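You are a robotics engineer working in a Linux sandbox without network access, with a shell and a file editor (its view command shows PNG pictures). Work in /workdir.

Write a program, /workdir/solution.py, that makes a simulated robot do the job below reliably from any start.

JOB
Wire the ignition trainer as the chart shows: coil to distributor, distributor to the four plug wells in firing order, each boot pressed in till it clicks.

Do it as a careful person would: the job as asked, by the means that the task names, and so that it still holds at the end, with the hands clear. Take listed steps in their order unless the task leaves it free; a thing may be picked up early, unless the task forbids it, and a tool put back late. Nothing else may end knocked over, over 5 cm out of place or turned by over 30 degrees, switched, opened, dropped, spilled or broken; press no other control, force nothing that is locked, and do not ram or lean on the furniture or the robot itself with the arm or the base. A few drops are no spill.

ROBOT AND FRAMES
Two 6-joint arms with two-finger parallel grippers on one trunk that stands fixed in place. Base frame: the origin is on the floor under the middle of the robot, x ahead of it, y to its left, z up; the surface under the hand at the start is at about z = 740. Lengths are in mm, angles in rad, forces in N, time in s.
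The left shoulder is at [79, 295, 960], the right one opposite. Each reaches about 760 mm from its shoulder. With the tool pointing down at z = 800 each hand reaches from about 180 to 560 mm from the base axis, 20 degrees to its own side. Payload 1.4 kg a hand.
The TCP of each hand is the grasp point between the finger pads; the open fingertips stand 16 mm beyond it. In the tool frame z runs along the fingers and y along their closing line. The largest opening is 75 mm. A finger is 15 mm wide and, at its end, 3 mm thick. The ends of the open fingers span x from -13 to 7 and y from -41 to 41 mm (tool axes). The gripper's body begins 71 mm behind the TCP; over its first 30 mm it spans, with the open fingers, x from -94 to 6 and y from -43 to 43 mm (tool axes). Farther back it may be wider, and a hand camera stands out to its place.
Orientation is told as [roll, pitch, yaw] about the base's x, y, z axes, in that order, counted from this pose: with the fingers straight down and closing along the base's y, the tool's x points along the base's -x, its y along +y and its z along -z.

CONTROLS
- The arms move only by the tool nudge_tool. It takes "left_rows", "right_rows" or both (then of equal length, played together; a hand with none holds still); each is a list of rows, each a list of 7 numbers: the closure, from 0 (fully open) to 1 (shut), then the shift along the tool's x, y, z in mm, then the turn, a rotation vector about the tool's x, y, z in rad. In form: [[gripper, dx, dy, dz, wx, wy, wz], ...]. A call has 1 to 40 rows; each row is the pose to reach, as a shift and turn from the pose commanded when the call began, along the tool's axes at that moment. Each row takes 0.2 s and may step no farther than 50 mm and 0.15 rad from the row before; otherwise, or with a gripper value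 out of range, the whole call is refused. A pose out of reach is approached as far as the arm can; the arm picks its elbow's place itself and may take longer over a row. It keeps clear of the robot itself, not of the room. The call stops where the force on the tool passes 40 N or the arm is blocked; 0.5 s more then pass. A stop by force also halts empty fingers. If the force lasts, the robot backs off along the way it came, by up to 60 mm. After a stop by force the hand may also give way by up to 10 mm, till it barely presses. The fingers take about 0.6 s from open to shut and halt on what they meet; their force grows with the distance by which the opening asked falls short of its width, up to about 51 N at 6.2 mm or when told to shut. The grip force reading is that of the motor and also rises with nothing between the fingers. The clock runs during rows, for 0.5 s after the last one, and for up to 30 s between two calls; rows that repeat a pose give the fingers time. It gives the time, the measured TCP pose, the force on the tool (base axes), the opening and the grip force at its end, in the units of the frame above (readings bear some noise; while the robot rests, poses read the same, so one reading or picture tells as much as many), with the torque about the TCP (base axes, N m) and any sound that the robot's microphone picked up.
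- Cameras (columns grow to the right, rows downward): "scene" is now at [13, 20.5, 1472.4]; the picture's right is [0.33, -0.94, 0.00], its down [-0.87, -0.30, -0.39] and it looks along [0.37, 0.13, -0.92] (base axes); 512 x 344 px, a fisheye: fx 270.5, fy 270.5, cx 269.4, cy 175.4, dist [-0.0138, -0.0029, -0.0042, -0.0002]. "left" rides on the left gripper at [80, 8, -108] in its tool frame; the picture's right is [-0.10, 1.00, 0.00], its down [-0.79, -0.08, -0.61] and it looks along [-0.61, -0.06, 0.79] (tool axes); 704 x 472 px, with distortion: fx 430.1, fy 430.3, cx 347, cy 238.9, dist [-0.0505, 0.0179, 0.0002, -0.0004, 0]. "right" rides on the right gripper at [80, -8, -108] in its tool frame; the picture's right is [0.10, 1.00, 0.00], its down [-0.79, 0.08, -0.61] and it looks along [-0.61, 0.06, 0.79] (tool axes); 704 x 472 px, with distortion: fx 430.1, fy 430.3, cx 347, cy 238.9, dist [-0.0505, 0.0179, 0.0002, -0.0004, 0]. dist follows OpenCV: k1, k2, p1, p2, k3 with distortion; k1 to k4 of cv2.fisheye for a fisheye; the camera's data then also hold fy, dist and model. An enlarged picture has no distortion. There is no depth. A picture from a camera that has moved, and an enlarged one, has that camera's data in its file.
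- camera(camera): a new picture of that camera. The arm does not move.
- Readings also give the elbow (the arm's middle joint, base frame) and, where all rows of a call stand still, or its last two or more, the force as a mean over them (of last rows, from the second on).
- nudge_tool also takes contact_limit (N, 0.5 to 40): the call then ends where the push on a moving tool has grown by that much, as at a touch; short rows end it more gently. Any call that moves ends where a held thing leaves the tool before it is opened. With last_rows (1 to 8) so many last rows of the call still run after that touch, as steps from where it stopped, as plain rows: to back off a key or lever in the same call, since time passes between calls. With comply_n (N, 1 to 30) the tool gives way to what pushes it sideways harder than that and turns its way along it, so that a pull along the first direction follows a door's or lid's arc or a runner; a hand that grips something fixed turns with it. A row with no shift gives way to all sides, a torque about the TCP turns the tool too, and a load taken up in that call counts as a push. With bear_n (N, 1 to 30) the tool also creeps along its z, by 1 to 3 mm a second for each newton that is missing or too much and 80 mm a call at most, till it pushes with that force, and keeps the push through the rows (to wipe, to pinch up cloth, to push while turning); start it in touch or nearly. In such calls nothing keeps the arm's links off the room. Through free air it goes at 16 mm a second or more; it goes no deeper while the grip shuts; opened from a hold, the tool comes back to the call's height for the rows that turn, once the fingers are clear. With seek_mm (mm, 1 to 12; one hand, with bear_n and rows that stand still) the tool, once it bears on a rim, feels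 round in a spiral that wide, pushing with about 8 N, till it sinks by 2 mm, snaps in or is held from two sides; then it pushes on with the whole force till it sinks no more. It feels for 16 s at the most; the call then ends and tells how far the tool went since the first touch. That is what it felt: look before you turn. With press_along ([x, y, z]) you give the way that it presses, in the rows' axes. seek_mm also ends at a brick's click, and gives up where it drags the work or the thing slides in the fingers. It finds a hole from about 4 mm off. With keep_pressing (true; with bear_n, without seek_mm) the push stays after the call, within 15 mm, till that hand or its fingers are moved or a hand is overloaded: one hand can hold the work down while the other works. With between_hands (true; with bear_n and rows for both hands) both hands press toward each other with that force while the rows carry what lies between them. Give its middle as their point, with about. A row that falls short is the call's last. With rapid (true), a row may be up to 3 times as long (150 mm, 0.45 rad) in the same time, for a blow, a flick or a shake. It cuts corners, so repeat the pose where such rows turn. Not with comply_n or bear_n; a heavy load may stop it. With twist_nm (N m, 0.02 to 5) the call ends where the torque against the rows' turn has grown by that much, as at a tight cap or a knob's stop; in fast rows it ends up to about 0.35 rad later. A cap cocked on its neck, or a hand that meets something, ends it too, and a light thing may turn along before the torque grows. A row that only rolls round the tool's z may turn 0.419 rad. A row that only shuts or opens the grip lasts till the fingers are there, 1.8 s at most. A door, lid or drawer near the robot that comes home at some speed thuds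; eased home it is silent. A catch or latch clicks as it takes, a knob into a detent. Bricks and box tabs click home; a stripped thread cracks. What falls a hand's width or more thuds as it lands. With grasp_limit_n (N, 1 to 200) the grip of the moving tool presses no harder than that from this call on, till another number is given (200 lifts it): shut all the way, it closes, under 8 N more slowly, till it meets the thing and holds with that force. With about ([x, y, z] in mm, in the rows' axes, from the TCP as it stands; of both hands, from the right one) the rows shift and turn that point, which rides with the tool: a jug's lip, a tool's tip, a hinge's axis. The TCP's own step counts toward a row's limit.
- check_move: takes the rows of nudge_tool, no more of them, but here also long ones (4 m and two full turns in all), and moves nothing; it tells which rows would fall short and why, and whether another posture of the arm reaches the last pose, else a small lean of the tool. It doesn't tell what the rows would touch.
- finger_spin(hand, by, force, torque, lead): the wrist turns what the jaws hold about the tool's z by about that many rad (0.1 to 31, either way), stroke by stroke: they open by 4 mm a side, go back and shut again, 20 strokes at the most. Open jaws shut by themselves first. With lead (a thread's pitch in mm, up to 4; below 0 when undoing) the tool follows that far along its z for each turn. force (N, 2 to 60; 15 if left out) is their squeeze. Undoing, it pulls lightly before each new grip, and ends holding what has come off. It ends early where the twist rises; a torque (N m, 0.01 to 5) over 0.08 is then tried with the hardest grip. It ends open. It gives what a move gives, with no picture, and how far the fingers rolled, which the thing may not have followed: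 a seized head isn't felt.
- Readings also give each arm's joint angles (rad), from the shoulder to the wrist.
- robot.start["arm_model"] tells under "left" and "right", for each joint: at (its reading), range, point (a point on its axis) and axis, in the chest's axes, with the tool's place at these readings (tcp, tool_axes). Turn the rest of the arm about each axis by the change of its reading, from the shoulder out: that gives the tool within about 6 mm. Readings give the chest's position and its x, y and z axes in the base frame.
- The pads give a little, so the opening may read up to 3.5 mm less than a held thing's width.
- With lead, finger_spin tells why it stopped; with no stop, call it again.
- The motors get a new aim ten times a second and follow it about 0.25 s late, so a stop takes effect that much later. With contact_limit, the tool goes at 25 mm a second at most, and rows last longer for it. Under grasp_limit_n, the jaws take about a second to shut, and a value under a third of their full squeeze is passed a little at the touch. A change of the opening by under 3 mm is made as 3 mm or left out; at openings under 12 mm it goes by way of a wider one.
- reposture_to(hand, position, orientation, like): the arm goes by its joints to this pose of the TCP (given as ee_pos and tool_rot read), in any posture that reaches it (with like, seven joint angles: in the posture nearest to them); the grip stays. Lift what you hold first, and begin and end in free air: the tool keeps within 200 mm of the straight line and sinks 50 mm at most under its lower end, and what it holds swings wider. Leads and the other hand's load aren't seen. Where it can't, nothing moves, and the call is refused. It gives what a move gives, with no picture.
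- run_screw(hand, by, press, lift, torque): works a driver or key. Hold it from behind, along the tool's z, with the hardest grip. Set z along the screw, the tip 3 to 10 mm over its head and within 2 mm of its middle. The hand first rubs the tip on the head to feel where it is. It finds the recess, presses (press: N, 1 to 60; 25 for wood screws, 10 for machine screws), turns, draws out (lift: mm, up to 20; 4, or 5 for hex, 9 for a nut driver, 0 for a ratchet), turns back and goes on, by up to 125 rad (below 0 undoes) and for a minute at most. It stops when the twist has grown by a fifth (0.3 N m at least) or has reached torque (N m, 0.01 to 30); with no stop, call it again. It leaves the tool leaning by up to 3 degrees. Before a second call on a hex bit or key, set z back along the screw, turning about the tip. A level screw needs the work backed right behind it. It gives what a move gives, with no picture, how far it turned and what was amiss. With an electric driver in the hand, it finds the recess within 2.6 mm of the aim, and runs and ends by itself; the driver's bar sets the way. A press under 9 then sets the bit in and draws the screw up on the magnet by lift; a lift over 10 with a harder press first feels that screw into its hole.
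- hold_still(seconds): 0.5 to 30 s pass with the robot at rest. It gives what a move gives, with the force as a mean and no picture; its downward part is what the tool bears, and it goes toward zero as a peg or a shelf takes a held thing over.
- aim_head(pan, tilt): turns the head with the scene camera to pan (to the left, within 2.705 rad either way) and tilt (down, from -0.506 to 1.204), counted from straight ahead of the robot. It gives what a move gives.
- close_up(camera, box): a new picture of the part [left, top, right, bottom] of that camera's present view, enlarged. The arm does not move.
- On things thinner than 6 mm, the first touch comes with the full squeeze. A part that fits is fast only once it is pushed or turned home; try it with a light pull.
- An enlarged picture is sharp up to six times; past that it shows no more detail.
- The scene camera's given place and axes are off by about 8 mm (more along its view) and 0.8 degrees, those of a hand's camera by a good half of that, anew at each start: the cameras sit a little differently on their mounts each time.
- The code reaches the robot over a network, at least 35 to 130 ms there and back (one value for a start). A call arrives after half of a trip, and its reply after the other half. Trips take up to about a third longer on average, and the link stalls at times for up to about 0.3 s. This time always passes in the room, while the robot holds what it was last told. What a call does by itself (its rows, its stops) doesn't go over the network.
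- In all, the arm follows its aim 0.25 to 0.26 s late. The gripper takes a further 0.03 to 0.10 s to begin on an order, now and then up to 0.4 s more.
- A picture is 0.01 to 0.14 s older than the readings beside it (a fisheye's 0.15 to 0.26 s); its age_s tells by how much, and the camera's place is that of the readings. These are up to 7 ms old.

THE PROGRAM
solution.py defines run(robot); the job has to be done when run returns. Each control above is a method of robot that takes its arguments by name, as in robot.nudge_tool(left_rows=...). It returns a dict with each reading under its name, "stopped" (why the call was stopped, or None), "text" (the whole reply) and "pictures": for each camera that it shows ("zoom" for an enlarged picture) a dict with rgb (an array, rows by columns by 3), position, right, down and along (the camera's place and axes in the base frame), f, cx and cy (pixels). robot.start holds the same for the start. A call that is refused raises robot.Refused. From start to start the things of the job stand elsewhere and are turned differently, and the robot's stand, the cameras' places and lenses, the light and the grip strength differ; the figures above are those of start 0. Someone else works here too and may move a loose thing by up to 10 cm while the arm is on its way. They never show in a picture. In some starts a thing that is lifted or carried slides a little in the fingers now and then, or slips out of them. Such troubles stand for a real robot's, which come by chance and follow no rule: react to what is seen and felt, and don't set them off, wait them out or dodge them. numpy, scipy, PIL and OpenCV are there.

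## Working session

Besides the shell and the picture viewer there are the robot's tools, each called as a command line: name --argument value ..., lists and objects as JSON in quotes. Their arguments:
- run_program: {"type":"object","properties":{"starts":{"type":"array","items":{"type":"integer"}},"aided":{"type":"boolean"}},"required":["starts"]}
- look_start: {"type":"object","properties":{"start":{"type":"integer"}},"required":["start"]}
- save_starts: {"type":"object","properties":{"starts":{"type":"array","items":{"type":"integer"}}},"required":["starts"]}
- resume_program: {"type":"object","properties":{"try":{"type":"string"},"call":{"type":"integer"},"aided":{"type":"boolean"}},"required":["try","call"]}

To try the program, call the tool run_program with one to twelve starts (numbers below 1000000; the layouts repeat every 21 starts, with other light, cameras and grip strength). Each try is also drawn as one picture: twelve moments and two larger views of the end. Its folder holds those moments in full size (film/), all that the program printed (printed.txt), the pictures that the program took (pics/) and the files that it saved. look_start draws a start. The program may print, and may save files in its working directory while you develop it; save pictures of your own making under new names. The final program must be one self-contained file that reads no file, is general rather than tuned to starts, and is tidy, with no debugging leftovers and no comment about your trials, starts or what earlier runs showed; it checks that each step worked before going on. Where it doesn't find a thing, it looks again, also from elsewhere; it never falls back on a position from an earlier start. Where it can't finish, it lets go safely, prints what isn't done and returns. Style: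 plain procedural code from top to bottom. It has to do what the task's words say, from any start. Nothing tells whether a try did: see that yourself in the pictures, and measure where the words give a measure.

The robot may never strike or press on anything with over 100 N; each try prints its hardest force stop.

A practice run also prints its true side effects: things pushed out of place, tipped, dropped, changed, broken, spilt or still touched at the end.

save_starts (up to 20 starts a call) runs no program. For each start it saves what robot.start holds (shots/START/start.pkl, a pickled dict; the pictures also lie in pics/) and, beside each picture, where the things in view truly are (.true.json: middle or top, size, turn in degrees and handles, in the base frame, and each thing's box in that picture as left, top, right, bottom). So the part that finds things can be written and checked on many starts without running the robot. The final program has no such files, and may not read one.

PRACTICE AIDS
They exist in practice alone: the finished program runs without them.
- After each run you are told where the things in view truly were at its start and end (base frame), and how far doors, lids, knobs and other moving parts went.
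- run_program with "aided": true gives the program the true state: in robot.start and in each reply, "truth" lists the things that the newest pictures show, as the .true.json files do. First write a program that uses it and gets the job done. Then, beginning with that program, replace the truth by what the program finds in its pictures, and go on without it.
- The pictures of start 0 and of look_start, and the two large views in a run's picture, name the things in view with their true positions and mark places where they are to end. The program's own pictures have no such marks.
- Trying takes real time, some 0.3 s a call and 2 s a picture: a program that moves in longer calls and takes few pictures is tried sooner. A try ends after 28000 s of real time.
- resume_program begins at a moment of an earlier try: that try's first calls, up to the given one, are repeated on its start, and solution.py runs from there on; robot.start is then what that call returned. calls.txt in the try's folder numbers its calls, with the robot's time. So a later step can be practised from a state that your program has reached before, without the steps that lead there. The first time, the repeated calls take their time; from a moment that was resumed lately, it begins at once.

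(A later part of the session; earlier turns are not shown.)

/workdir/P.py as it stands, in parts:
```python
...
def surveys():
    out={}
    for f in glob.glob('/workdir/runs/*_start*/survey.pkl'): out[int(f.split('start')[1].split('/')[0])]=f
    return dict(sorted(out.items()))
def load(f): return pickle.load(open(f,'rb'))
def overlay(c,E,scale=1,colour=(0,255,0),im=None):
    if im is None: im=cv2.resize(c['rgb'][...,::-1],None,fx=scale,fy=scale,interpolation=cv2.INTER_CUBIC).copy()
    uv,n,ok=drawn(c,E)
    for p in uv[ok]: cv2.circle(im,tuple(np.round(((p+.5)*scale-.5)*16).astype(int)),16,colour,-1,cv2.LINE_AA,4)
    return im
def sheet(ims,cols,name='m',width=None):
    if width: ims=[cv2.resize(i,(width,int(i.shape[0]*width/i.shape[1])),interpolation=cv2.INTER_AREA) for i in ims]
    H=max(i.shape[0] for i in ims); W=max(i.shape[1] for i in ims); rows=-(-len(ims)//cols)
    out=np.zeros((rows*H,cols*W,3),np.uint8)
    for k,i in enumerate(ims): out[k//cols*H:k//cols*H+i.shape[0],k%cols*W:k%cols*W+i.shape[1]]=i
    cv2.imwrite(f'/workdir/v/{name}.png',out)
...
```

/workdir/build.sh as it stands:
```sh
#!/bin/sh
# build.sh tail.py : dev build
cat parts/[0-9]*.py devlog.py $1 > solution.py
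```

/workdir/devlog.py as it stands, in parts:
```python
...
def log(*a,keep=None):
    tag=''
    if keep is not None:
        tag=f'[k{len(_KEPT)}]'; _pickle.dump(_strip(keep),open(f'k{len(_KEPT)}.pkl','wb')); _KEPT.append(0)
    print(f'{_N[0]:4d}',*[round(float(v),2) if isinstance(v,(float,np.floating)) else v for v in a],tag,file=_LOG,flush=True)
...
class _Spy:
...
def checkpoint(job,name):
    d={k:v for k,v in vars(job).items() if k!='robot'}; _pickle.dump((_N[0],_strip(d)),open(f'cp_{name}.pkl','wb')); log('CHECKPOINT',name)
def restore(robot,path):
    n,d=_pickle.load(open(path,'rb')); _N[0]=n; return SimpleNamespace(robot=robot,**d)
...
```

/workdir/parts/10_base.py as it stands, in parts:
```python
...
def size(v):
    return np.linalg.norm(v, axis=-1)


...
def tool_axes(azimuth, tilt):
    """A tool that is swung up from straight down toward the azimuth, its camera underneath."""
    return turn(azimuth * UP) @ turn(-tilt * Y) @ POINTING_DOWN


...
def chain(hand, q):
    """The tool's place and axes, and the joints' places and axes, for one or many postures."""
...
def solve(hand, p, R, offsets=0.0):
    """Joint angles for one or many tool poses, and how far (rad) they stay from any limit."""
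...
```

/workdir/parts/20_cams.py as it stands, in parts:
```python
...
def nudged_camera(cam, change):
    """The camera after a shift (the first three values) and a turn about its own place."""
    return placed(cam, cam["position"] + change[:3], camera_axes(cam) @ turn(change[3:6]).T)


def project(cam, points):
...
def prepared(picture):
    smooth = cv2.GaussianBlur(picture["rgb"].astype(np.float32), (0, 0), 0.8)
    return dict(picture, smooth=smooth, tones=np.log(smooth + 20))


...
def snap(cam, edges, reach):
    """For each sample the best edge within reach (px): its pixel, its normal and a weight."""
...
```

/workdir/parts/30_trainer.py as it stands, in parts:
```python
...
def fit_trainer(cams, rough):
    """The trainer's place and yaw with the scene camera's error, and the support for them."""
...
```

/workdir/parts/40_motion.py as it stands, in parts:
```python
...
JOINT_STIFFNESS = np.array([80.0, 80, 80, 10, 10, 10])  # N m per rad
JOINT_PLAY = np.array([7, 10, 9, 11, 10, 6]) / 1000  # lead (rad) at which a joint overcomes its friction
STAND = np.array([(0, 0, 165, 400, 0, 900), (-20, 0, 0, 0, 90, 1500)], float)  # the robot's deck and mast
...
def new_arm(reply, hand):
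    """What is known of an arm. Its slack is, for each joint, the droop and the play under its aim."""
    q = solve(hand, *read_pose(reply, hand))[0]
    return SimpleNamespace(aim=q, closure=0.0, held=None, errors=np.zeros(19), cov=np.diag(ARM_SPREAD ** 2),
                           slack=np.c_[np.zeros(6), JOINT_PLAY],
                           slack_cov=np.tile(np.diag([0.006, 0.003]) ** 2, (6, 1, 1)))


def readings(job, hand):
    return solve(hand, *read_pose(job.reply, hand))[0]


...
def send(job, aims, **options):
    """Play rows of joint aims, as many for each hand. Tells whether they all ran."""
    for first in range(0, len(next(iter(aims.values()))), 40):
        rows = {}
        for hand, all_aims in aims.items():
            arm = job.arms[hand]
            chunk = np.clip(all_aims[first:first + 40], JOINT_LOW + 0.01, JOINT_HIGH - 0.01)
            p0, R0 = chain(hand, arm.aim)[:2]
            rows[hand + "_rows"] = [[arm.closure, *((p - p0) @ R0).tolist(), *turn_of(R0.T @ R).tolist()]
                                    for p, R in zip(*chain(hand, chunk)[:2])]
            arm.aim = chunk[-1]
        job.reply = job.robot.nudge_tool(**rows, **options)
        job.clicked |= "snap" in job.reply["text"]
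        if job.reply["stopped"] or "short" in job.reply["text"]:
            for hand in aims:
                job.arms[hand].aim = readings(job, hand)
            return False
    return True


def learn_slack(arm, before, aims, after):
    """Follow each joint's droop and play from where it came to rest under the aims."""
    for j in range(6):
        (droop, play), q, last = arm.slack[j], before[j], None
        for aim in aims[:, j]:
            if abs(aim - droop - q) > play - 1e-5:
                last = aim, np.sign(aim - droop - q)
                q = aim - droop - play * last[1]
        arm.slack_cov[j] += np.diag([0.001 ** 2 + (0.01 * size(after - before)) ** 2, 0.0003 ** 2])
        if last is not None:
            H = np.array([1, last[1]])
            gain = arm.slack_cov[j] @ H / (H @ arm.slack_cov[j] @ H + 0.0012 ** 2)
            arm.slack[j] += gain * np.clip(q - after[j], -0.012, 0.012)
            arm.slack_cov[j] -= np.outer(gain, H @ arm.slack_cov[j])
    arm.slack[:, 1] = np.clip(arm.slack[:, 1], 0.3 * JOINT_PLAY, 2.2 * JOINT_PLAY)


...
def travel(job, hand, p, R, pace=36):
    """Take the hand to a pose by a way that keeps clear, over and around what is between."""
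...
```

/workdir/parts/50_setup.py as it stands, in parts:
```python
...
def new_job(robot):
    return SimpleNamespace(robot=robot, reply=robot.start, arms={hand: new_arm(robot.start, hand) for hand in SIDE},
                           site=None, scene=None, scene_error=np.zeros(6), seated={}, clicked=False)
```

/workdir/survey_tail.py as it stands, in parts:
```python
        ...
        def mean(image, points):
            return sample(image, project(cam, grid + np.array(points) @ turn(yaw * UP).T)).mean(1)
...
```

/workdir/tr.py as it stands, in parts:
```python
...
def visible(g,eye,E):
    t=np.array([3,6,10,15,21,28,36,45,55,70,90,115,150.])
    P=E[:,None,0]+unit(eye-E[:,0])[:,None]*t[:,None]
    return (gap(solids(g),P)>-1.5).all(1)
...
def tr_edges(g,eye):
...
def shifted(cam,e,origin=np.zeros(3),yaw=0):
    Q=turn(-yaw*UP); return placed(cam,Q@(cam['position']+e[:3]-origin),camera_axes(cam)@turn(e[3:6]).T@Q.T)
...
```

```bash
cd /workdir; cat runs/014_start4/log.txt runs/014_start9/log.txt | tr -s ' ' | cut -c1-420
```

```text
 8 trainer [497.87 61.47 -0.01 0.02 0.04 -21.85 -0.01 -0.01 -0. ] 0.61 [k0]
 10 mount left [ 4.3 5.93 -3.59] 0.94 
 11 view left 0.75 [ -8.12 -10.77 -3.78] [k1]
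 13 view left 0.63 [3.47 1.87 0.59] [k2]
 15 view left 0.63 [ 1.04 -0.37 -0.23] [k3]
 17 view left 0.67 [-1.39 2.5 1.31] [k4]
 17 no view left (-20, 60, 790) 
 17 left [ -3.64 -18.03 13.93 -26.17 -24.27 21.09 0.12 0.27 2.46 -1. -3.77 -6.21 -3.54 4.41 5.45 -3.49 -7.94 0.62 0.8 ] [[-1.2 1.4 -0.12 0.41 -0.68 1.55]
 [ 6.81 10.57 9.49 10.89 9.7 6.32]] 
 23 ins coil [1.33 1.89 1.54 3.09] 0.6 [2.46 0.17 0.42] [[-1.47 2.54 0.87 -1.81 2.82 -0.51]
 [ 5.88 10.94 7.57 5.77 7.18 6.64]] [k5]
 29 ins tower 1 [3.34 3.75 2.43 1.73] 0.51 [-0.06 0.87 -0.43] [[-2.86 -3.91 -0.1 1.7 -1.2 -1.08]
 [ 6.62 12.03 8.49 8.03 7.41 5.93]] [k6]
 35 ins tower 3 [1.45 0.84 1.09 0.83] 0.49 [ 0.59 0.16 -0.14] [[ 0.08 -3.24 -2.65 0.58 1.76 -1.21]
 [ 7.67 12.07 8.34 8.17 8.5 5.95]] [k7]
 41 ins well 1 [3.21 0.31 0.84 1.01] 0.62 [ 0.15 0.06 -0.98] [[-3.09 5.77 -4.41 -3.75 -3.55 1.23]
 [ 7.64 12.15 9.01 8.27 8.54 5.43]] [k8]
 45 mount right [0.42 0.79 3.53] 0.99 
 46 view right 0.78 [-7.93 -3.22 -1.69] [k9]
 48 view right 0.79 [-3.48 -0.71 0.96] [k10]
 50 view right 0.68 [-1.39 0.01 -5.13] [k11]
 52 view right 0.63 [-2.95 -3.84 0.22] [k12]
 54 view right 0.71 [-0.55 0.66 -0.58] [k13]
 54 right [ -9.9 -34.02 18.45 -67.78 33.06 -8.29 1.42 0.03 5.62 -0.42 -14.59 0.51 0.04 0.53 1.03 3.62 -0.34 -3.33 -3.9 ] [[-1.23 2.9 -1.11 -5.05 -2.26 -2.72]
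 [ 6.88 10.89 8.93 10.74 9.92 7.01]] 
 60 ins well 4 [2.22 2.71 1.12 1.02] 0.54 [ 0.8 -0.07 -1.21] [[ 0.11 -7.21 2.44 -0.15 -1.1 0.03]
 [ 7.5 11.12 9.05 8.03 7.48 6.68]] [k14]
 66 ins well 2 [1.14 1.97 1.17 1.32] 0.54 [-0.5 0.96 0.53] [[ 0.44 -1.62 2.34 -4.25 2.25 4.05]
 [ 7.41 13.23 9.04 6.78 6.23 5.25]] [k15]
 72 ins centre [4.16 2.89 1.43 1.58] 0.47 [-0.48 -0.66 -1.64] [[-1.36 6.29 -9.33 4.85 -1.17 2.49]
 [ 5.79 13.28 9.44 6.71 4.3 5.49]] [k16]
 75 ! nudge_tool None ['left hand out of reach, approached as far as the arm can: row 2 (row 2: joint 4 at its end (1 is at the shoulder); short by 15.0 mm and 0.0 rad)'] 
 75 [163.3, 574.7, 1055.4] [165.9, 584.8, 991.8] [-1.185, 0.178, 0.0, 1.312, 1.525, 1.566, -0.201] 
 76 [163.2, 574.8, 1055.5] 
 77 [165.6, 582.0, 1016.2] 
 8 trainer [501.63 120.61 0. -0.32 -0.11 10.48 0.01 -0.02 -0. ] 0.57 [k0]
 10 mount left [ 0.85 -1.39 -1. ] 0.99 
 11 view left 0.76 [-0.44 -6.37 -1.57] [k1]
 13 view left 0.6 [6.39 1.63 0.18] [k2]
 15 view left 0.61 [0.51 0.43 0.56] [k3]
 17 view left 0.65 [ 0.28 1.35 -1. ] [k4]
 19 view left 0.48 [ 1.23 -1.73 -1.09] [k5]
 19 left [-6.92 -3.6 8.19 37.31 27.93 60.03 -1.33 0.22 3.04 -0.1 11.69 -4.7 -4.49 1.32 -2.14 -0.78 1.06 -1.67 -2.14] [[-1.42 4.28 -1.32 -3.11 -2. 1.91]
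 [ 6.9 10.61 8.88 10.97 10.07 5.71]] 
 25 ins coil [1.79 1.17 2.69 1.12] 0.49 [ 1.67 -0.36 0.44] [[ 0.17 1.83 0.03 -5.34 1.46 0.1 ]
 [ 8.59 13.39 8.74 8.26 10.05 5.27]] [k6]
 31 ins tower 1 [1.29 1.85 0.83 1. ] 0.52 [ 1.23 -0.45 -1.32] [[-0.3 -2.07 0.95 -2.7 3.05 3.66]
 [ 8.24 14.3 8.74 9.72 9.8 5.38]] [k7]
 37 ins tower 3 [2.94 4.58 1.78 0.75] 0.57 [ 0.34 -0.47 -0.34] [[-1.48 0.11 4.41 -5.58 -0.89 1.25]
 [ 7.37 12.66 9.32 9.23 6.1 5.54]] [k8]
 43 ins well 1 [3.04 2.71 0.32 0.65] 0.64 [ 0.57 2.43 -1.5 ] [[-0.26 -4.23 -3.16 0.89 -0.83 1.27]
 [ 7.39 13.11 10.03 10.2 6.1 5.04]] [k9]
 47 mount right [-2.72 4.15 10.81] 1.0 
 48 view right 0.8 [3.81 6. 0.87] [k10]
 50 view right 0.86 [ 2.56 -0.16 0.38] [k11]
 52 view right 0.58 [ 1.28 -1.02 -2.79] [k12]
 54 view right 0.59 [-3.41 -6.17 -0.54] [k13]
 56 view right 0.84 [1.3 0.91 0.14] [k14]
 56 right [ 1.12 -11.08 8.84 -0.3 49.87 27.01 1.67 0.85 11.98 0.36 9.52 4.21 4.08 -2.23 4.95 10.83 8.82 6.32 -4.03] [[-1.43 -1.69 8.52 -4.51 -1.34 3.26]
 [ 6.28 10.34 8.59 10.92 9.94 5.62]] 
 62 ins well 4 [4.69 1.15 2.27 2.08] 0.59 [ 3.27 -1.46 0.36] [[ 1.75 -1.23 1.32 -5.68 0.88 3.48]
 [ 6.1 10.33 10.55 12.6 10.02 5.61]] [k15]
 68 ins well 2 [3.57 2.68 0.98 3.7 ] 0.56 [-0.41 -1.66 -0.26] [[-2.12 -4.45 -1.99 -4.41 -1.58 0.34]
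 [ 5.22 10.8 7.9 12.1 7.41 3.33]] [k16]
 74 ins centre [4.06 2.56 2.18 1.29] 0.49 [-2.2 -0.32 -0.56] [[-1.15 3.77 -1.42 -0.27 -2.53 0.06]
 [ 5.22 11.18 8.48 11.16 7.4 3.33]] [k17]
 77 ! nudge_tool None ['left hand out of reach, approached as far as the arm can: row 3 (row 3: joint 4 at its end (1 is at the shoulder); short by 40.0 mm and 0.0 rad)'] 
 77 [157.1, 582.5, 1072.6] [165.2, 594.8, 996.6] [-1.23, 0.15, 0.0, 1.271, 1.524, 1.511, -0.293] 
 78 [157.1, 582.5, 1072.6] 
 79 [161.2, 592.4, 1036.4] 
```

```bash
cd /workdir
cat > t2.py <<'E'
def main(robot):
    robot=_Spy(robot); job=new_job(robot); hand='left'; a=job.arms[hand]
    travel(job,hand,np.array([480,200,920.]),tool_axes(-.6,1.05)); q0=a.aim.copy(); D=[]
    def go(aims,tag):
        send(job,{hand:np.array(aims)}); r=job.reply
        D.append((tag,r['time'],np.array(aims)[-1]-q0,np.delete(r[hand+'_joint angles'],2)-q0,readings(job,hand)-q0,np.array(r[hand+'_contact_force'])))
    for v in list(np.arange(3,25,3))+[24,24,24]+list(np.arange(21,-25,-3))+[-24,-24,-12,-12,-12]: go([q0+v/1000],'stair')
    for v in (20,-20,30,-30,16,-16,14,-14,12,-12):
        go([q0+v/1000]*3,'jump'); go([q0+v/1000],'hold')
    for v in (5,-5,0,3,6,4,2):
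        for amp in (1,):
            go([q0+v/1000+amp*JOINT_PLAY*k for k in (2.0,2.0,-1.7,-1.7,1.4,1.4,-1.2,-1.2,1,1,-.8,-.8,0)],'dither')
    _pickle.dump(D,open('D.pkl','wb'))
E
./build.sh t2.py
```

```text
(no output)
```

run_program --starts '[10]'

```text
start 10: the program ran to its end; ended at 33 s after 38 calls; force stops 0; side effects: none; picture: runs/015_start10/film.png
truly, at the start (base frame, mm): blue coil lead middle [399.0, 235.0, 745.0]; short boot middle [402.0, 382.0, 749.0], turned 0.0 degrees; short boot middle [397.0, 87.0, 749.0], turned 179.0 degrees; shortest red lead middle [390.0, -176.0, 745.0]; short boot middle [384.0, -9.0, 749.0], turned 4.0 degrees; long boot middle [398.0, -354.0, 749.0], turned -178.0 degrees; short red lead middle [354.0, 22.0, 745.0]; short boot middle [350.0, 234.0, 749.0], turned 7.0 degrees; long boot middle [357.0, -201.0, 749.0], turned 154.0 degrees; long red lead middle [304.0, 16.0, 744.0]; short boot middle [296.0, 288.0, 749.0], turned 3.0 degrees; long boot middle [312.0, -267.0, 749.0], turned -179.0 degrees; longest red lead middle [253.0, 62.0, 744.0]; short boot middle [260.0, 384.0, 749.0], turned 99.0 degrees; long boot middle [246.0, -271.0, 749.0], turned -1.0 degrees
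truly, at the end (base frame, mm): blue coil lead middle [399.0, 235.0, 745.0]; short boot middle [402.0, 382.0, 749.0], turned 0.0 degrees; short boot middle [397.0, 87.0, 749.0], turned 179.0 degrees; shortest red lead middle [390.0, -176.0, 745.0]; short boot middle [384.0, -9.0, 749.0], turned 4.0 degrees; long boot middle [398.0, -354.0, 749.0], turned -178.0 degrees; short red lead middle [354.0, 22.0, 745.0]; short boot middle [350.0, 234.0, 749.0], turned 7.0 degrees; long boot middle [357.0, -201.0, 749.0], turned 154.0 degrees; long red lead middle [304.0, 16.0, 744.0]; short boot middle [296.0, 288.0, 749.0], turned 3.0 degrees; long boot middle [312.0, -267.0, 749.0], turned -179.0 degrees; longest red lead middle [253.0, 62.0, 744.0]; short boot middle [260.0, 384.0, 749.0], turned 99.0 degrees; long boot middle [246.0, -271.0, 749.0], turned -1.0 degrees; wiring chart middle [721.0, -64.0, 873.0], turned -86.0 degrees
EXCEPTION
```

```bash
cd /workdir; python - <<'E'
import pickle,numpy as np
D=pickle.load(open('runs/015_start10/D.pkl','rb'))
for t,tm,a,q,q2,F in D: print(t[:2],'%5.1f %4.0f |'%(tm,a[0]*1e3),' '.join('%5.1f'%v for v in q*1e3),'|',' '.join('%4.1f'%v for v in (q2-q)*1e3) if t=='dither' else '')
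E
```

```text
Traceback (most recent call last):
  File "<stdin>", line 2, in <module>
FileNotFoundError: [Errno 2] No such file or directory: 'runs/015_start10/D.pkl'
```

```bash
cd /workdir; tail -12 runs/015_start10/log.txt | cut -c1-300
```

```text
    job.reply = job.robot.nudge_tool(**rows, **options)
                ~~~~~~~~~~~~~~~~~~~~^^^^^^^^^^^^^^^^^^^
  File "solution.py", line 861, in f
    _N[0]+=1; r=getattr(s._r,n)(**k)
                ~~~~~~~~~~~~~~~^^^^^
           ~~~~~~~~~~~~^^
Refused: row 1 steps farther than a row can; nothing moved
 
```

```bash
cd /workdir; sed -i "s/go(\[q0+v\/1000\]\*3,'jump')/go([(a.aim+q0+v\/1000)\/2]+[q0+v\/1000]*3,'jump')/; s/(20,-20,30,-30,16,-16,14,-14,12,-12)/(20,-20,16,-16,14,-14,12,-12)/; s/(2.0,2.0,-1.7,-1.7,1.4,1.4/(1,1.6,1.6,0,-1.5,-1.5,0,1.3,1.3/" t2.py; ./build.sh t2.py
```

```text
(no output)
```

run_program --starts '[10]'

```text
start 10: the program ran to its end; ended at 72 s after 56 calls; force stops 0; side effects: none; picture: runs/016_start10/film.png
truly, at the start (base frame, mm): blue coil lead middle [399.0, 235.0, 745.0]; short boot middle [402.0, 382.0, 749.0], turned 0.0 degrees; short boot middle [397.0, 87.0, 749.0], turned 179.0 degrees; shortest red lead middle [390.0, -176.0, 745.0]; short boot middle [384.0, -9.0, 749.0], turned 4.0 degrees; long boot middle [398.0, -354.0, 749.0], turned -178.0 degrees; short red lead middle [354.0, 22.0, 745.0]; short boot middle [350.0, 234.0, 749.0], turned 7.0 degrees; long boot middle [357.0, -201.0, 749.0], turned 154.0 degrees; long red lead middle [304.0, 16.0, 744.0]; short boot middle [296.0, 288.0, 749.0], turned 3.0 degrees; long boot middle [312.0, -267.0, 749.0], turned -179.0 degrees; longest red lead middle [253.0, 62.0, 744.0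]; short boot middle [260.0, 384.0, 749.0], turned 99.0 degrees; long boot middle [246.0, -271.0, 749.0], turned -1.0 degrees
truly, at the end (base frame, mm): blue coil lead middle [399.0, 235.0, 745.0]; short boot middle [402.0, 382.0, 749.0], turned 0.0 degrees; short boot middle [397.0, 87.0, 749.0], turned 179.0 degrees; shortest red lead middle [390.0, -176.0, 745.0]; short boot middle [384.0, -9.0, 749.0], turned 4.0 degrees; long boot middle [398.0, -354.0, 749.0], turned -178.0 degrees; short red lead middle [354.0, 22.0, 745.0]; short boot middle [350.0, 234.0, 749.0], turned 7.0 degrees; long boot middle [357.0, -201.0, 749.0], turned 154.0 degrees; long red lead middle [304.0, 16.0, 744.0]; short boot middle [296.0, 288.0, 749.0], turned 3.0 degrees; long boot middle [312.0, -267.0, 749.0], turned -179.0 degrees; longest red lead middle [253.0, 62.0, 744.0]; short boot middle [260.0, 384.0, 749.0], turned 99.0 degrees; long boot middle [246.0, -271.0, 749.0], turned -1.0 degrees; wiring chart middle [721.0, -64.0, 873.0], turned -86.0 degrees
```

```bash
cd /workdir; tail -3 runs/016_start10/log.txt; python - <<'E'
import pickle,numpy as np
D=pickle.load(open('runs/016_start10/D.pkl','rb'))
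for t,tm,a,q,q2,F in D: print(t[:2],'%5.1f %4.0f |'%(tm,a[0]*1e3),' '.join('%3.0f'%v for v in q*1e3),'|',' '.join('%4.1f'%v for v in (q2-q)*1e3) if t=='dither' else '')
E
```

```text
st   5.3    3 |   6   7  -6   5   4   5 | 
st   6.0    6 |   6   7  -6   5   4   5 | 
st   6.8    9 |   6   7  -4   5   4   5 | 
st   7.6   12 |   8  10  -4   7   4   5 | 
st   8.3   15 |  11  10  10   7  11  10 | 
st   9.1   18 |  11  10  10  19  11  10 | 
st   9.8   21 |  15  10  12  24  11  10 | 
st  10.6   24 |  20  12  14  24  16  16 | 
st  11.3   24 |  20  12  14  24  16  16 | 
st  12.1   24 |  20  12  14  24  16  16 | 
st  12.8   24 |  20  12  14  24  16  17 | 
st  13.6   21 |  18  12  14  24  16  16 | 
st  14.4   18 |  16  12  14  19  16  16 | 
st  15.1   15 |  15  12  14  19  16  16 | 
st  15.9   12 |  15  12  14  19  16  16 | 
st  16.6    9 |  15  12  14  16  16  16 | 
st  17.4    6 |   9  12  10  17  11   9 | 
st  18.2    3 |   8  12  10  14   9   9 | 
st  19.0    0 |   2  12   3  10   4   3 | 
st  19.8   -3 |   1   8   3  10   2   2 | 
st  20.5   -6 |  -1   5  -0  10   1  -5 | 
st  21.3   -9 |  -6   0  -2  -2  -1  -5 | 
st  22.1  -12 | -11   0  -7   0  -8 -11 | 
st  22.8  -15 | -13   0 -11  -4 -10 -12 | 
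st  23.6  -18 | -15  -2 -13  -4 -13 -19 | 
st  24.3  -21 | -18  -6 -13  -9 -13 -19 | 
st  25.1  -24 | -22 -11 -14 -18 -20 -21 | 
st  25.9  -24 | -22 -11 -14 -18 -20 -21 | 
st  26.6  -24 | -22 -11 -14 -18 -20 -21 | 
st  27.4  -12 | -17 -11 -14 -19 -18 -17 | 
st  28.1  -12 | -17 -11 -14 -19 -18 -17 | 
st  28.9  -12 | -17 -11 -14 -19 -18 -17 | 
ju  30.2   20 |  13   7  15  12  11   7 | 
ho  31.0   20 |  13   7  15  12  11   7 | 
ju  32.4  -20 | -20 -13 -11  -2 -17 -16 | 
ho  33.1  -20 | -20 -13 -13  -2 -17 -16 | 
ju  34.5   16 |  13   1  14   3  11  10 | 
ho  35.2   16 |  13   1  15   3  11  10 | 
ju  36.6  -16 |  -8 -16  10  -9  -6 -12 | 
ho  37.3  -16 |  -8 -16  10  -9  -6 -11 | 
ju  38.7   14 |   9  -4  14   9   9   3 | 
ho  39.5   14 |  11  -4  14   9   9   3 | 
ju  40.8  -14 | -13  -6   7  -9 -12  -9 | 
ho  41.6  -14 | -13  -6   5  -9 -12  -9 | 
ju  42.9   12 |   8  -2   7  -2   6   7 | 
ho  43.7   12 |   8  -2   7  -2   6   7 | 
ju  45.1  -12 | -10  -4   3   0  -8  -9 | 
ho  45.8  -12 | -10  -4   3   0  -8  -9 | 
di  49.8    5 |   2   5   8   9   4   3 |  0.2  0.5  1.1 -2.4 -0.4  0.2
di  53.5   -5 |  -8  -9   1 -12  -6  -7 | -0.3 -0.1 -0.8  1.4  0.5 -1.3
di  57.3    0 |  -4  -2   1   0  -6  -5 | -1.3  0.2  1.1 -0.1  0.3 -0.1
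di  61.1    3 |  -3   1  12   9  -5  -2 |  1.1  0.5  0.3 -1.3  0.2  1.4
di  64.8    6 |   6   8   7   3   9   3 |  0.2  0.2  1.2 -2.1 -0.0  1.3
di  68.6    4 |   8   3   8   9   4   2 | -0.9 -0.6  0.6 -1.0 -0.5 -0.0
di  72.3    2 |   9   0  10  -9   6   3 | -0.1 -0.6 -0.9  1.8 -0.1 -0.0
```

```bash
cd /workdir; cat > t2.py <<'E'
def main(robot):
    robot=_Spy(robot); job=new_job(robot); hand='left'; a=job.arms[hand]
    travel(job,hand,np.array([480,200,920.]),tool_axes(-.6,1.05)); q0=a.aim.copy(); D=[]
    def go(aims,tag):
        send(job,{hand:np.array(aims)}); r=job.reply; q=np.delete(r[hand+'_joint angles'],2)
        p,R,P,A=chain(hand,q); tau=np.cross(A,p-P)@np.array(r[hand+'_contact_force'])/1000+A@np.array(r[hand+'_moment'])
        D.append((tag,r['time'],np.array(aims)[-1]-q0,q-q0,tau))
    for v in list(np.arange(3,25,3))+list(np.arange(21,-25,-3)): go([q0+v/1000]*2,'stair')
    for v in (20,-20,16,-16,14,-14):
        go([(a.aim+q0+v/1000)/2]+[q0+v/1000]*3,'jump')
    go([q0]*2,'zero')
    for j in (2,):
        for v in list(np.arange(3,31,3))+list(np.arange(27,-31,-3)): go([q0+np.eye(6)[j]*v/1000]*2,'j%d'%j)
    _pickle.dump(D,open('D.pkl','wb'))
E
./build.sh t2.py
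```

```text
(no output)
```

run_program --starts '[10]'

```text
start 10: the program ran to its end; ended at 65 s after 62 calls; force stops 0; side effects: none; picture: runs/017_start10/film.png
truly, at the start (base frame, mm): blue coil lead middle [399.0, 235.0, 745.0]; short boot middle [402.0, 382.0, 749.0], turned 0.0 degrees; short boot middle [397.0, 87.0, 749.0], turned 179.0 degrees; shortest red lead middle [390.0, -176.0, 745.0]; short boot middle [384.0, -9.0, 749.0], turned 4.0 degrees; long boot middle [398.0, -354.0, 749.0], turned -178.0 degrees; short red lead middle [354.0, 22.0, 745.0]; short boot middle [350.0, 234.0, 749.0], turned 7.0 degrees; long boot middle [357.0, -201.0, 749.0], turned 154.0 degrees; long red lead middle [304.0, 16.0, 744.0]; short boot middle [296.0, 288.0, 749.0], turned 3.0 degrees; long boot middle [312.0, -267.0, 749.0], turned -179.0 degrees; longest red lead middle [253.0, 62.0, 744.0]; short boot middle [260.0, 384.0, 749.0], turned 99.0 degrees; long boot middle [246.0, -271.0, 749.0], turned -1.0 degrees
truly, at the end (base frame, mm): blue coil lead middle [399.0, 235.0, 745.0]; short boot middle [402.0, 382.0, 749.0], turned 0.0 degrees; short boot middle [397.0, 87.0, 749.0], turned 179.0 degrees; shortest red lead middle [390.0, -176.0, 745.0]; short boot middle [384.0, -9.0, 749.0], turned 4.0 degrees; long boot middle [398.0, -354.0, 749.0], turned -178.0 degrees; short red lead middle [354.0, 22.0, 745.0]; short boot middle [350.0, 234.0, 749.0], turned 7.0 degrees; long boot middle [357.0, -201.0, 749.0], turned 154.0 degrees; long red lead middle [304.0, 16.0, 744.0]; short boot middle [296.0, 288.0, 749.0], turned 3.0 degrees; long boot middle [312.0, -267.0, 749.0], turned -179.0 degrees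; longest red lead middle [253.0, 62.0, 744.0]; short boot middle [260.0, 384.0, 749.0], turned 99.0 degrees; long boot middle [246.0, -271.0, 749.0], turned -1.0 degrees; wiring chart middle [721.0, -64.0, 873.0], turned -86.0 degrees
```

```bash
cd /workdir; tail -3 runs/017_start10/log.txt; python - <<'E'
import pickle,numpy as np
D=pickle.load(open('runs/017_start10/D.pkl','rb'));K=np.array([80,80,80,10,10,10])
for t,tm,a,q,tau in D: print(t[:2],'%3.0f |'%(a[2]*1e3),' '.join('%3.0f'%v for v in q*1e3),'|',' '.join('%3.0f'%v for v in (q-tau/K-a)*1e3))
E
```

```text
st   3 |   4   7  -7   3   6   2 |   2   8  -1  40  -4   7
st   6 |   6   7  -7   5   6   2 |   5   7  -4  34 -13   6
st   9 |   8   7  -2   5   6   2 |   6   9   3  47 -19   2
st  12 |   9   7  -2   9  11   7 |   3   5  -9  16 -10   4
st  15 |  11   8   5  10  11   5 |   3   2   1  38 -20   2
st  18 |  15   7   8  17  18  10 |   6  -3  -4  24 -17   7
st  21 |  16   8  12  17  18  10 |  -2  -7  -7   2  -3  -4
st  24 |  16  14  15  21  16  14 |  -0   6   8  63 -22   1
st  21 |  18  14  15  21  16  14 |  -1  -3  -8  -4  -4  -3
st  18 |  16  14  15  21  16  14 |   1   5   1  15  -4   1
st  15 |  15  14  14  21  16  14 |   5  -2  -7 -16  -9  -0
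st  12 |  13  14  14  19  16  14 |   1  -3  -4 -14   1  -5
st   9 |  11  14  14  19  16   7 |  -4  -2 -11 -56  29 -14
st   6 |   8  14  14  16   9   7 |   1  -2  -3 -34  -5  -2
st   3 |   8  14  12  14   9   7 |   4  -1  -2 -32   3   0
st   0 |   4  14  12   0   8   5 |   4  10  12   3   1   0
st  -3 |  -1  12   1   3   1   0 |   2   0  -8 -31  -9   2
st  -6 |  -1   7   1   2   1   0 |   5   0  -7 -43   2  -0
st  -9 |  -6   3  -4   2  -5  -5 |   3   1  -2 -11  -8   7
st -12 |  -8   0  -4   0  -5  -9 |  -1   2  -1 -24  15  -5
st -15 | -13  -6  -7   0  -8 -14 |  -1   2   3  -4  10  -3
st -18 | -17  -9  -9  -9 -15 -17 |  -3   4   7   1   8 -11
st -21 | -18 -11 -13 -11 -17 -17 |   1   5   2 -18   7  -3
st -24 | -20 -13 -14 -12 -17 -19 |   3   2   1 -24  10   1
ju  20 |  15  14  12   7   9  12 |  -2   2  -4   2  -8   2
ju -20 | -17  -9  -9 -12 -13 -19 |   6  -2   1 -31  -8  -1
ju  16 |  13   3  14   0   9   9 |   2  -1   8  22 -11   0
ju -16 | -11 -11  -0  -4  -6 -16 |   5  -8   6 -25  -2  -8
ju  14 |   6  -4  10   7   4   5 |  -7 -10   1  12  -6  -3
ju -14 | -15  -6  -7   5  -8 -14 |  -5  -8  -9 -40   8  -7
ze   0 |  -6  -6  -6   3  -6  -5 |  -1   1   1  31 -19   5
j2   3 |  -3  -6  -6   5  -5  -5 |   5  -2   7  78 -37  13
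j2   6 |  -4  -6  -0   5  -5  -5 |   2  -1   5  47 -25   4
j2   9 |  -4  -6  -0   5  -5  -7 |   0  -4  -6  19 -17  -1
j2  12 |  -3  -6   3   5  -5  -5 |   5   4   2  47 -24   2
j2  15 |  -3  -6   3   5  -5  -5 |  -2  -1  -5  31  -2  -4
j2  18 |  -3  -6   8   5  -5  -5 |   3   1  -1  38 -18   1
j2  21 |  -3  -6  14   5  -5  -7 |  -3   6   7  55   1  -6
j2  24 |  -3  -6  14   5  -5  -7 |   2   0  -1  42 -18  -1
j2  27 |  -3  -6  21   5  -3  -5 |  -2  -7  -9  -6   0  -2
j2  30 |  -3  -6  24   5  -5  -5 |   2   4   5  45 -15   2
j2  27 |  -3  -4  22   5  -5  -5 |   0   2  -2  18  -6   0
j2  24 |  -3  -4  22   5  -5  -7 |  -6   2  -3  -3  15  -8
j2  21 |  -3  -4  22   5  -5  -5 |  -2   4   6  20   3  -7
j2  18 |  -3  -4  22   5  -5  -5 |   0  -3  -1 -16 -10  -2
j2  15 |  -3  -4  22   7  -5  -5 |  -2 -10  -5 -37  -4  -2
j2  12 |  -1  -4  21   3  -5  -5 |  -5  -8  -1 -38  10 -10
j2   9 |  -1  -4  17   5  -5  -5 |  -4 -10  -9 -60   9  -4
j2   6 |  -1  -4  10   5  -5  -5 |   0 -12 -16 -75  -2  -7
j2   3 |  -3  -4   8   9  -5  -5 |  -7  -9  -7 -37  12  -7
j2   0 |  -4  -6   8   5  -5  -5 |  -0 -10  -1 -32 -14  -6
j2  -3 |  -4  -6   7   5  -5  -5 |  -9 -11  -2 -42  12 -12
j2  -6 |  -3  -4   3   5  -5  -5 |  -5 -10  -8 -64  10  -9
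j2  -9 |  -4  -4   1   5  -5  -5 |  -3  -7   2 -30  -3  -7
j2 -12 |  -3  -4  -2   5  -5  -5 |  -4  -6  -0 -37   5  -7
j2 -15 |  -3  -6  -7   7  -5  -5 |  -7 -14  -5 -42   6  -5
j2 -18 |  -3  -4  -7   3  -5  -5 |  -7  -8  -0 -45  15  -9
j2 -21 |  -3  -4  -7   3  -5  -5 |  -6 -11  -3 -63  10 -14
j2 -24 |  -3  -6  -9   3  -5  -5 |  -3 -15   2 -47  -5  -9
j2 -27 |  -4  -4 -16   3  -5  -5 |  -7 -12  -5 -59   9 -11
j2 -30 |  -3  -4 -18   3  -5  -5 |  -6  -5   3 -34  12  -8
```

```bash
cd /workdir
python - <<'E'
s=open('/workdir/parts/40_motion.py').read()
s=s.replace("np.diag([0.001 ** 2 + (0.01 * size(after - before)) ** 2, 0.0003 ** 2])","np.diag([0.0005 ** 2 + (0.002 * size(after - before)) ** 2, 0.0002 ** 2])").replace("@ H + 0.0012 ** 2)","@ H + 0.004 ** 2)").replace("np.diag([0.006, 0.003]) ** 2","np.diag([0.005, 0.002]) ** 2").replace("[7, 10, 9, 11, 10, 6]","[6, 11, 9, 10, 8, 6]").replace('"short" in job','"short by" in job')
open('/workdir/parts/40_motion.py','w').write(s)
E
cat > ba3.py <<'E'
from tr import *
import sys
items=[]  # (list of cams in trainer frame, prior sd)
for s,f in list(surveys().items())[:8]:
    d=load(f); cams=[prepared(c) for c in d['trainer']]; x=load('s8.pkl')[s]['x']
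    items.append([shifted(c,x[3:],np.r_[x[:2],0],x[2]) for c in cams])
import re
for run in ('runs/014_start4','runs/014_start9'):
    v=fit_trainer([prepared(c) for c in load(run+'/k0.pkl')],np.array([float(t) for t in re.findall(r'[-\d.]+',open(run+'/log.txt').readline().split('[')[1])][:3]))[0]
    for k in range(1,18):
        if glob.glob(f'{run}/k{k}.pkl'): items.append([shifted(prepared(load(f'{run}/k{k}.pkl')),np.zeros(6),np.r_[v[:2],0],v[2])])
free=[k for k in G if k not in('pitch','well_y','coil_base','coil_rim','cover_top','num_x','num_z','cap_top')]
g=dict(G)
for it,reach in enumerate((6,5,4,3,2.5,2,2)):
    H=np.eye(len(free))/2.**2; b=np.zeros(len(free)); st=[]; tot=[]
    for cams in items:
        A=[];B=[];r=[];w=[]
        for c in cams:
            E=tr_edges(g,c['position']); vis=visible(g,c['position'],E); f,n,wt=snap(c,E,reach); px=project(c,E[:,0]); miss=np.sum((f-px)*n,1)
            wt=wt*vis/(1+(miss/max(.8,reach/3))**2)**2; ok=wt>0
            A.append(np.stack([np.sum((project(c,tr_edges({**g,k:g[k]+.05},c['position'])[:,0])-px)*n,1)/.05 for k in free],1)[ok])
            B.append(np.stack([np.sum((project(nudged_camera(c,d),E[:,0])-px)*n,1)/d.sum() for d in np.diag([.05]*3+[1e-4]*3)],1)[ok]); r.append(miss[ok]); w.append(wt[ok])
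        A,B,r,w=map(np.concatenate,(A,B,r,w)); Hb=B.T@(w[:,None]*B)+np.diag(1/np.r_[[5.]*3,[.02]*3]**2); C=A.T@(w[:,None]*B); Hi=np.linalg.inv(Hb)
        H+=A.T@(w[:,None]*A)-C@Hi@C.T; b+=A.T@(w*r)-C@Hi@B.T@(w*r); st.append((Hi,B.T@(w*r),C)); tot.append(np.sqrt(np.sum(w*r*r)/w.sum()))
    dg=np.linalg.solve(H,b)
    for k,d in zip(free,dg): g[k]+=d
    for cams,(Hi,bb,C) in zip(items,st):
        e=Hi@(bb-C.T@dg); cams[:]=[nudged_camera(c,e) for c in cams]
    print(it,np.mean(tot).round(2),np.abs(dg).max().round(2))
print({k:(round(float(g[k]),1)) for k in free}); print(np.sqrt(np.diag(np.linalg.inv(H))))
pickle.dump(g,open('g.pkl','wb'))
def ov(c): E=tr_edges(g,c['position']); return overlay(c,E[visible(g,c['position'],E)],1.25)[:440]
sheet([ov(items[k][0]) for k in (9,11,12,14,21,23)],2)
E
time python ba3.py
```

```text
Traceback (most recent call last):
  File "/workdir/ba3.py", line 4, in <module>
    for s,f in list(surveys().items())[:8]:
                    ^^^^^^^
NameError: name 'surveys' is not defined

real	0m0.386s
user	0m0.481s
sys	0m0.051s
```

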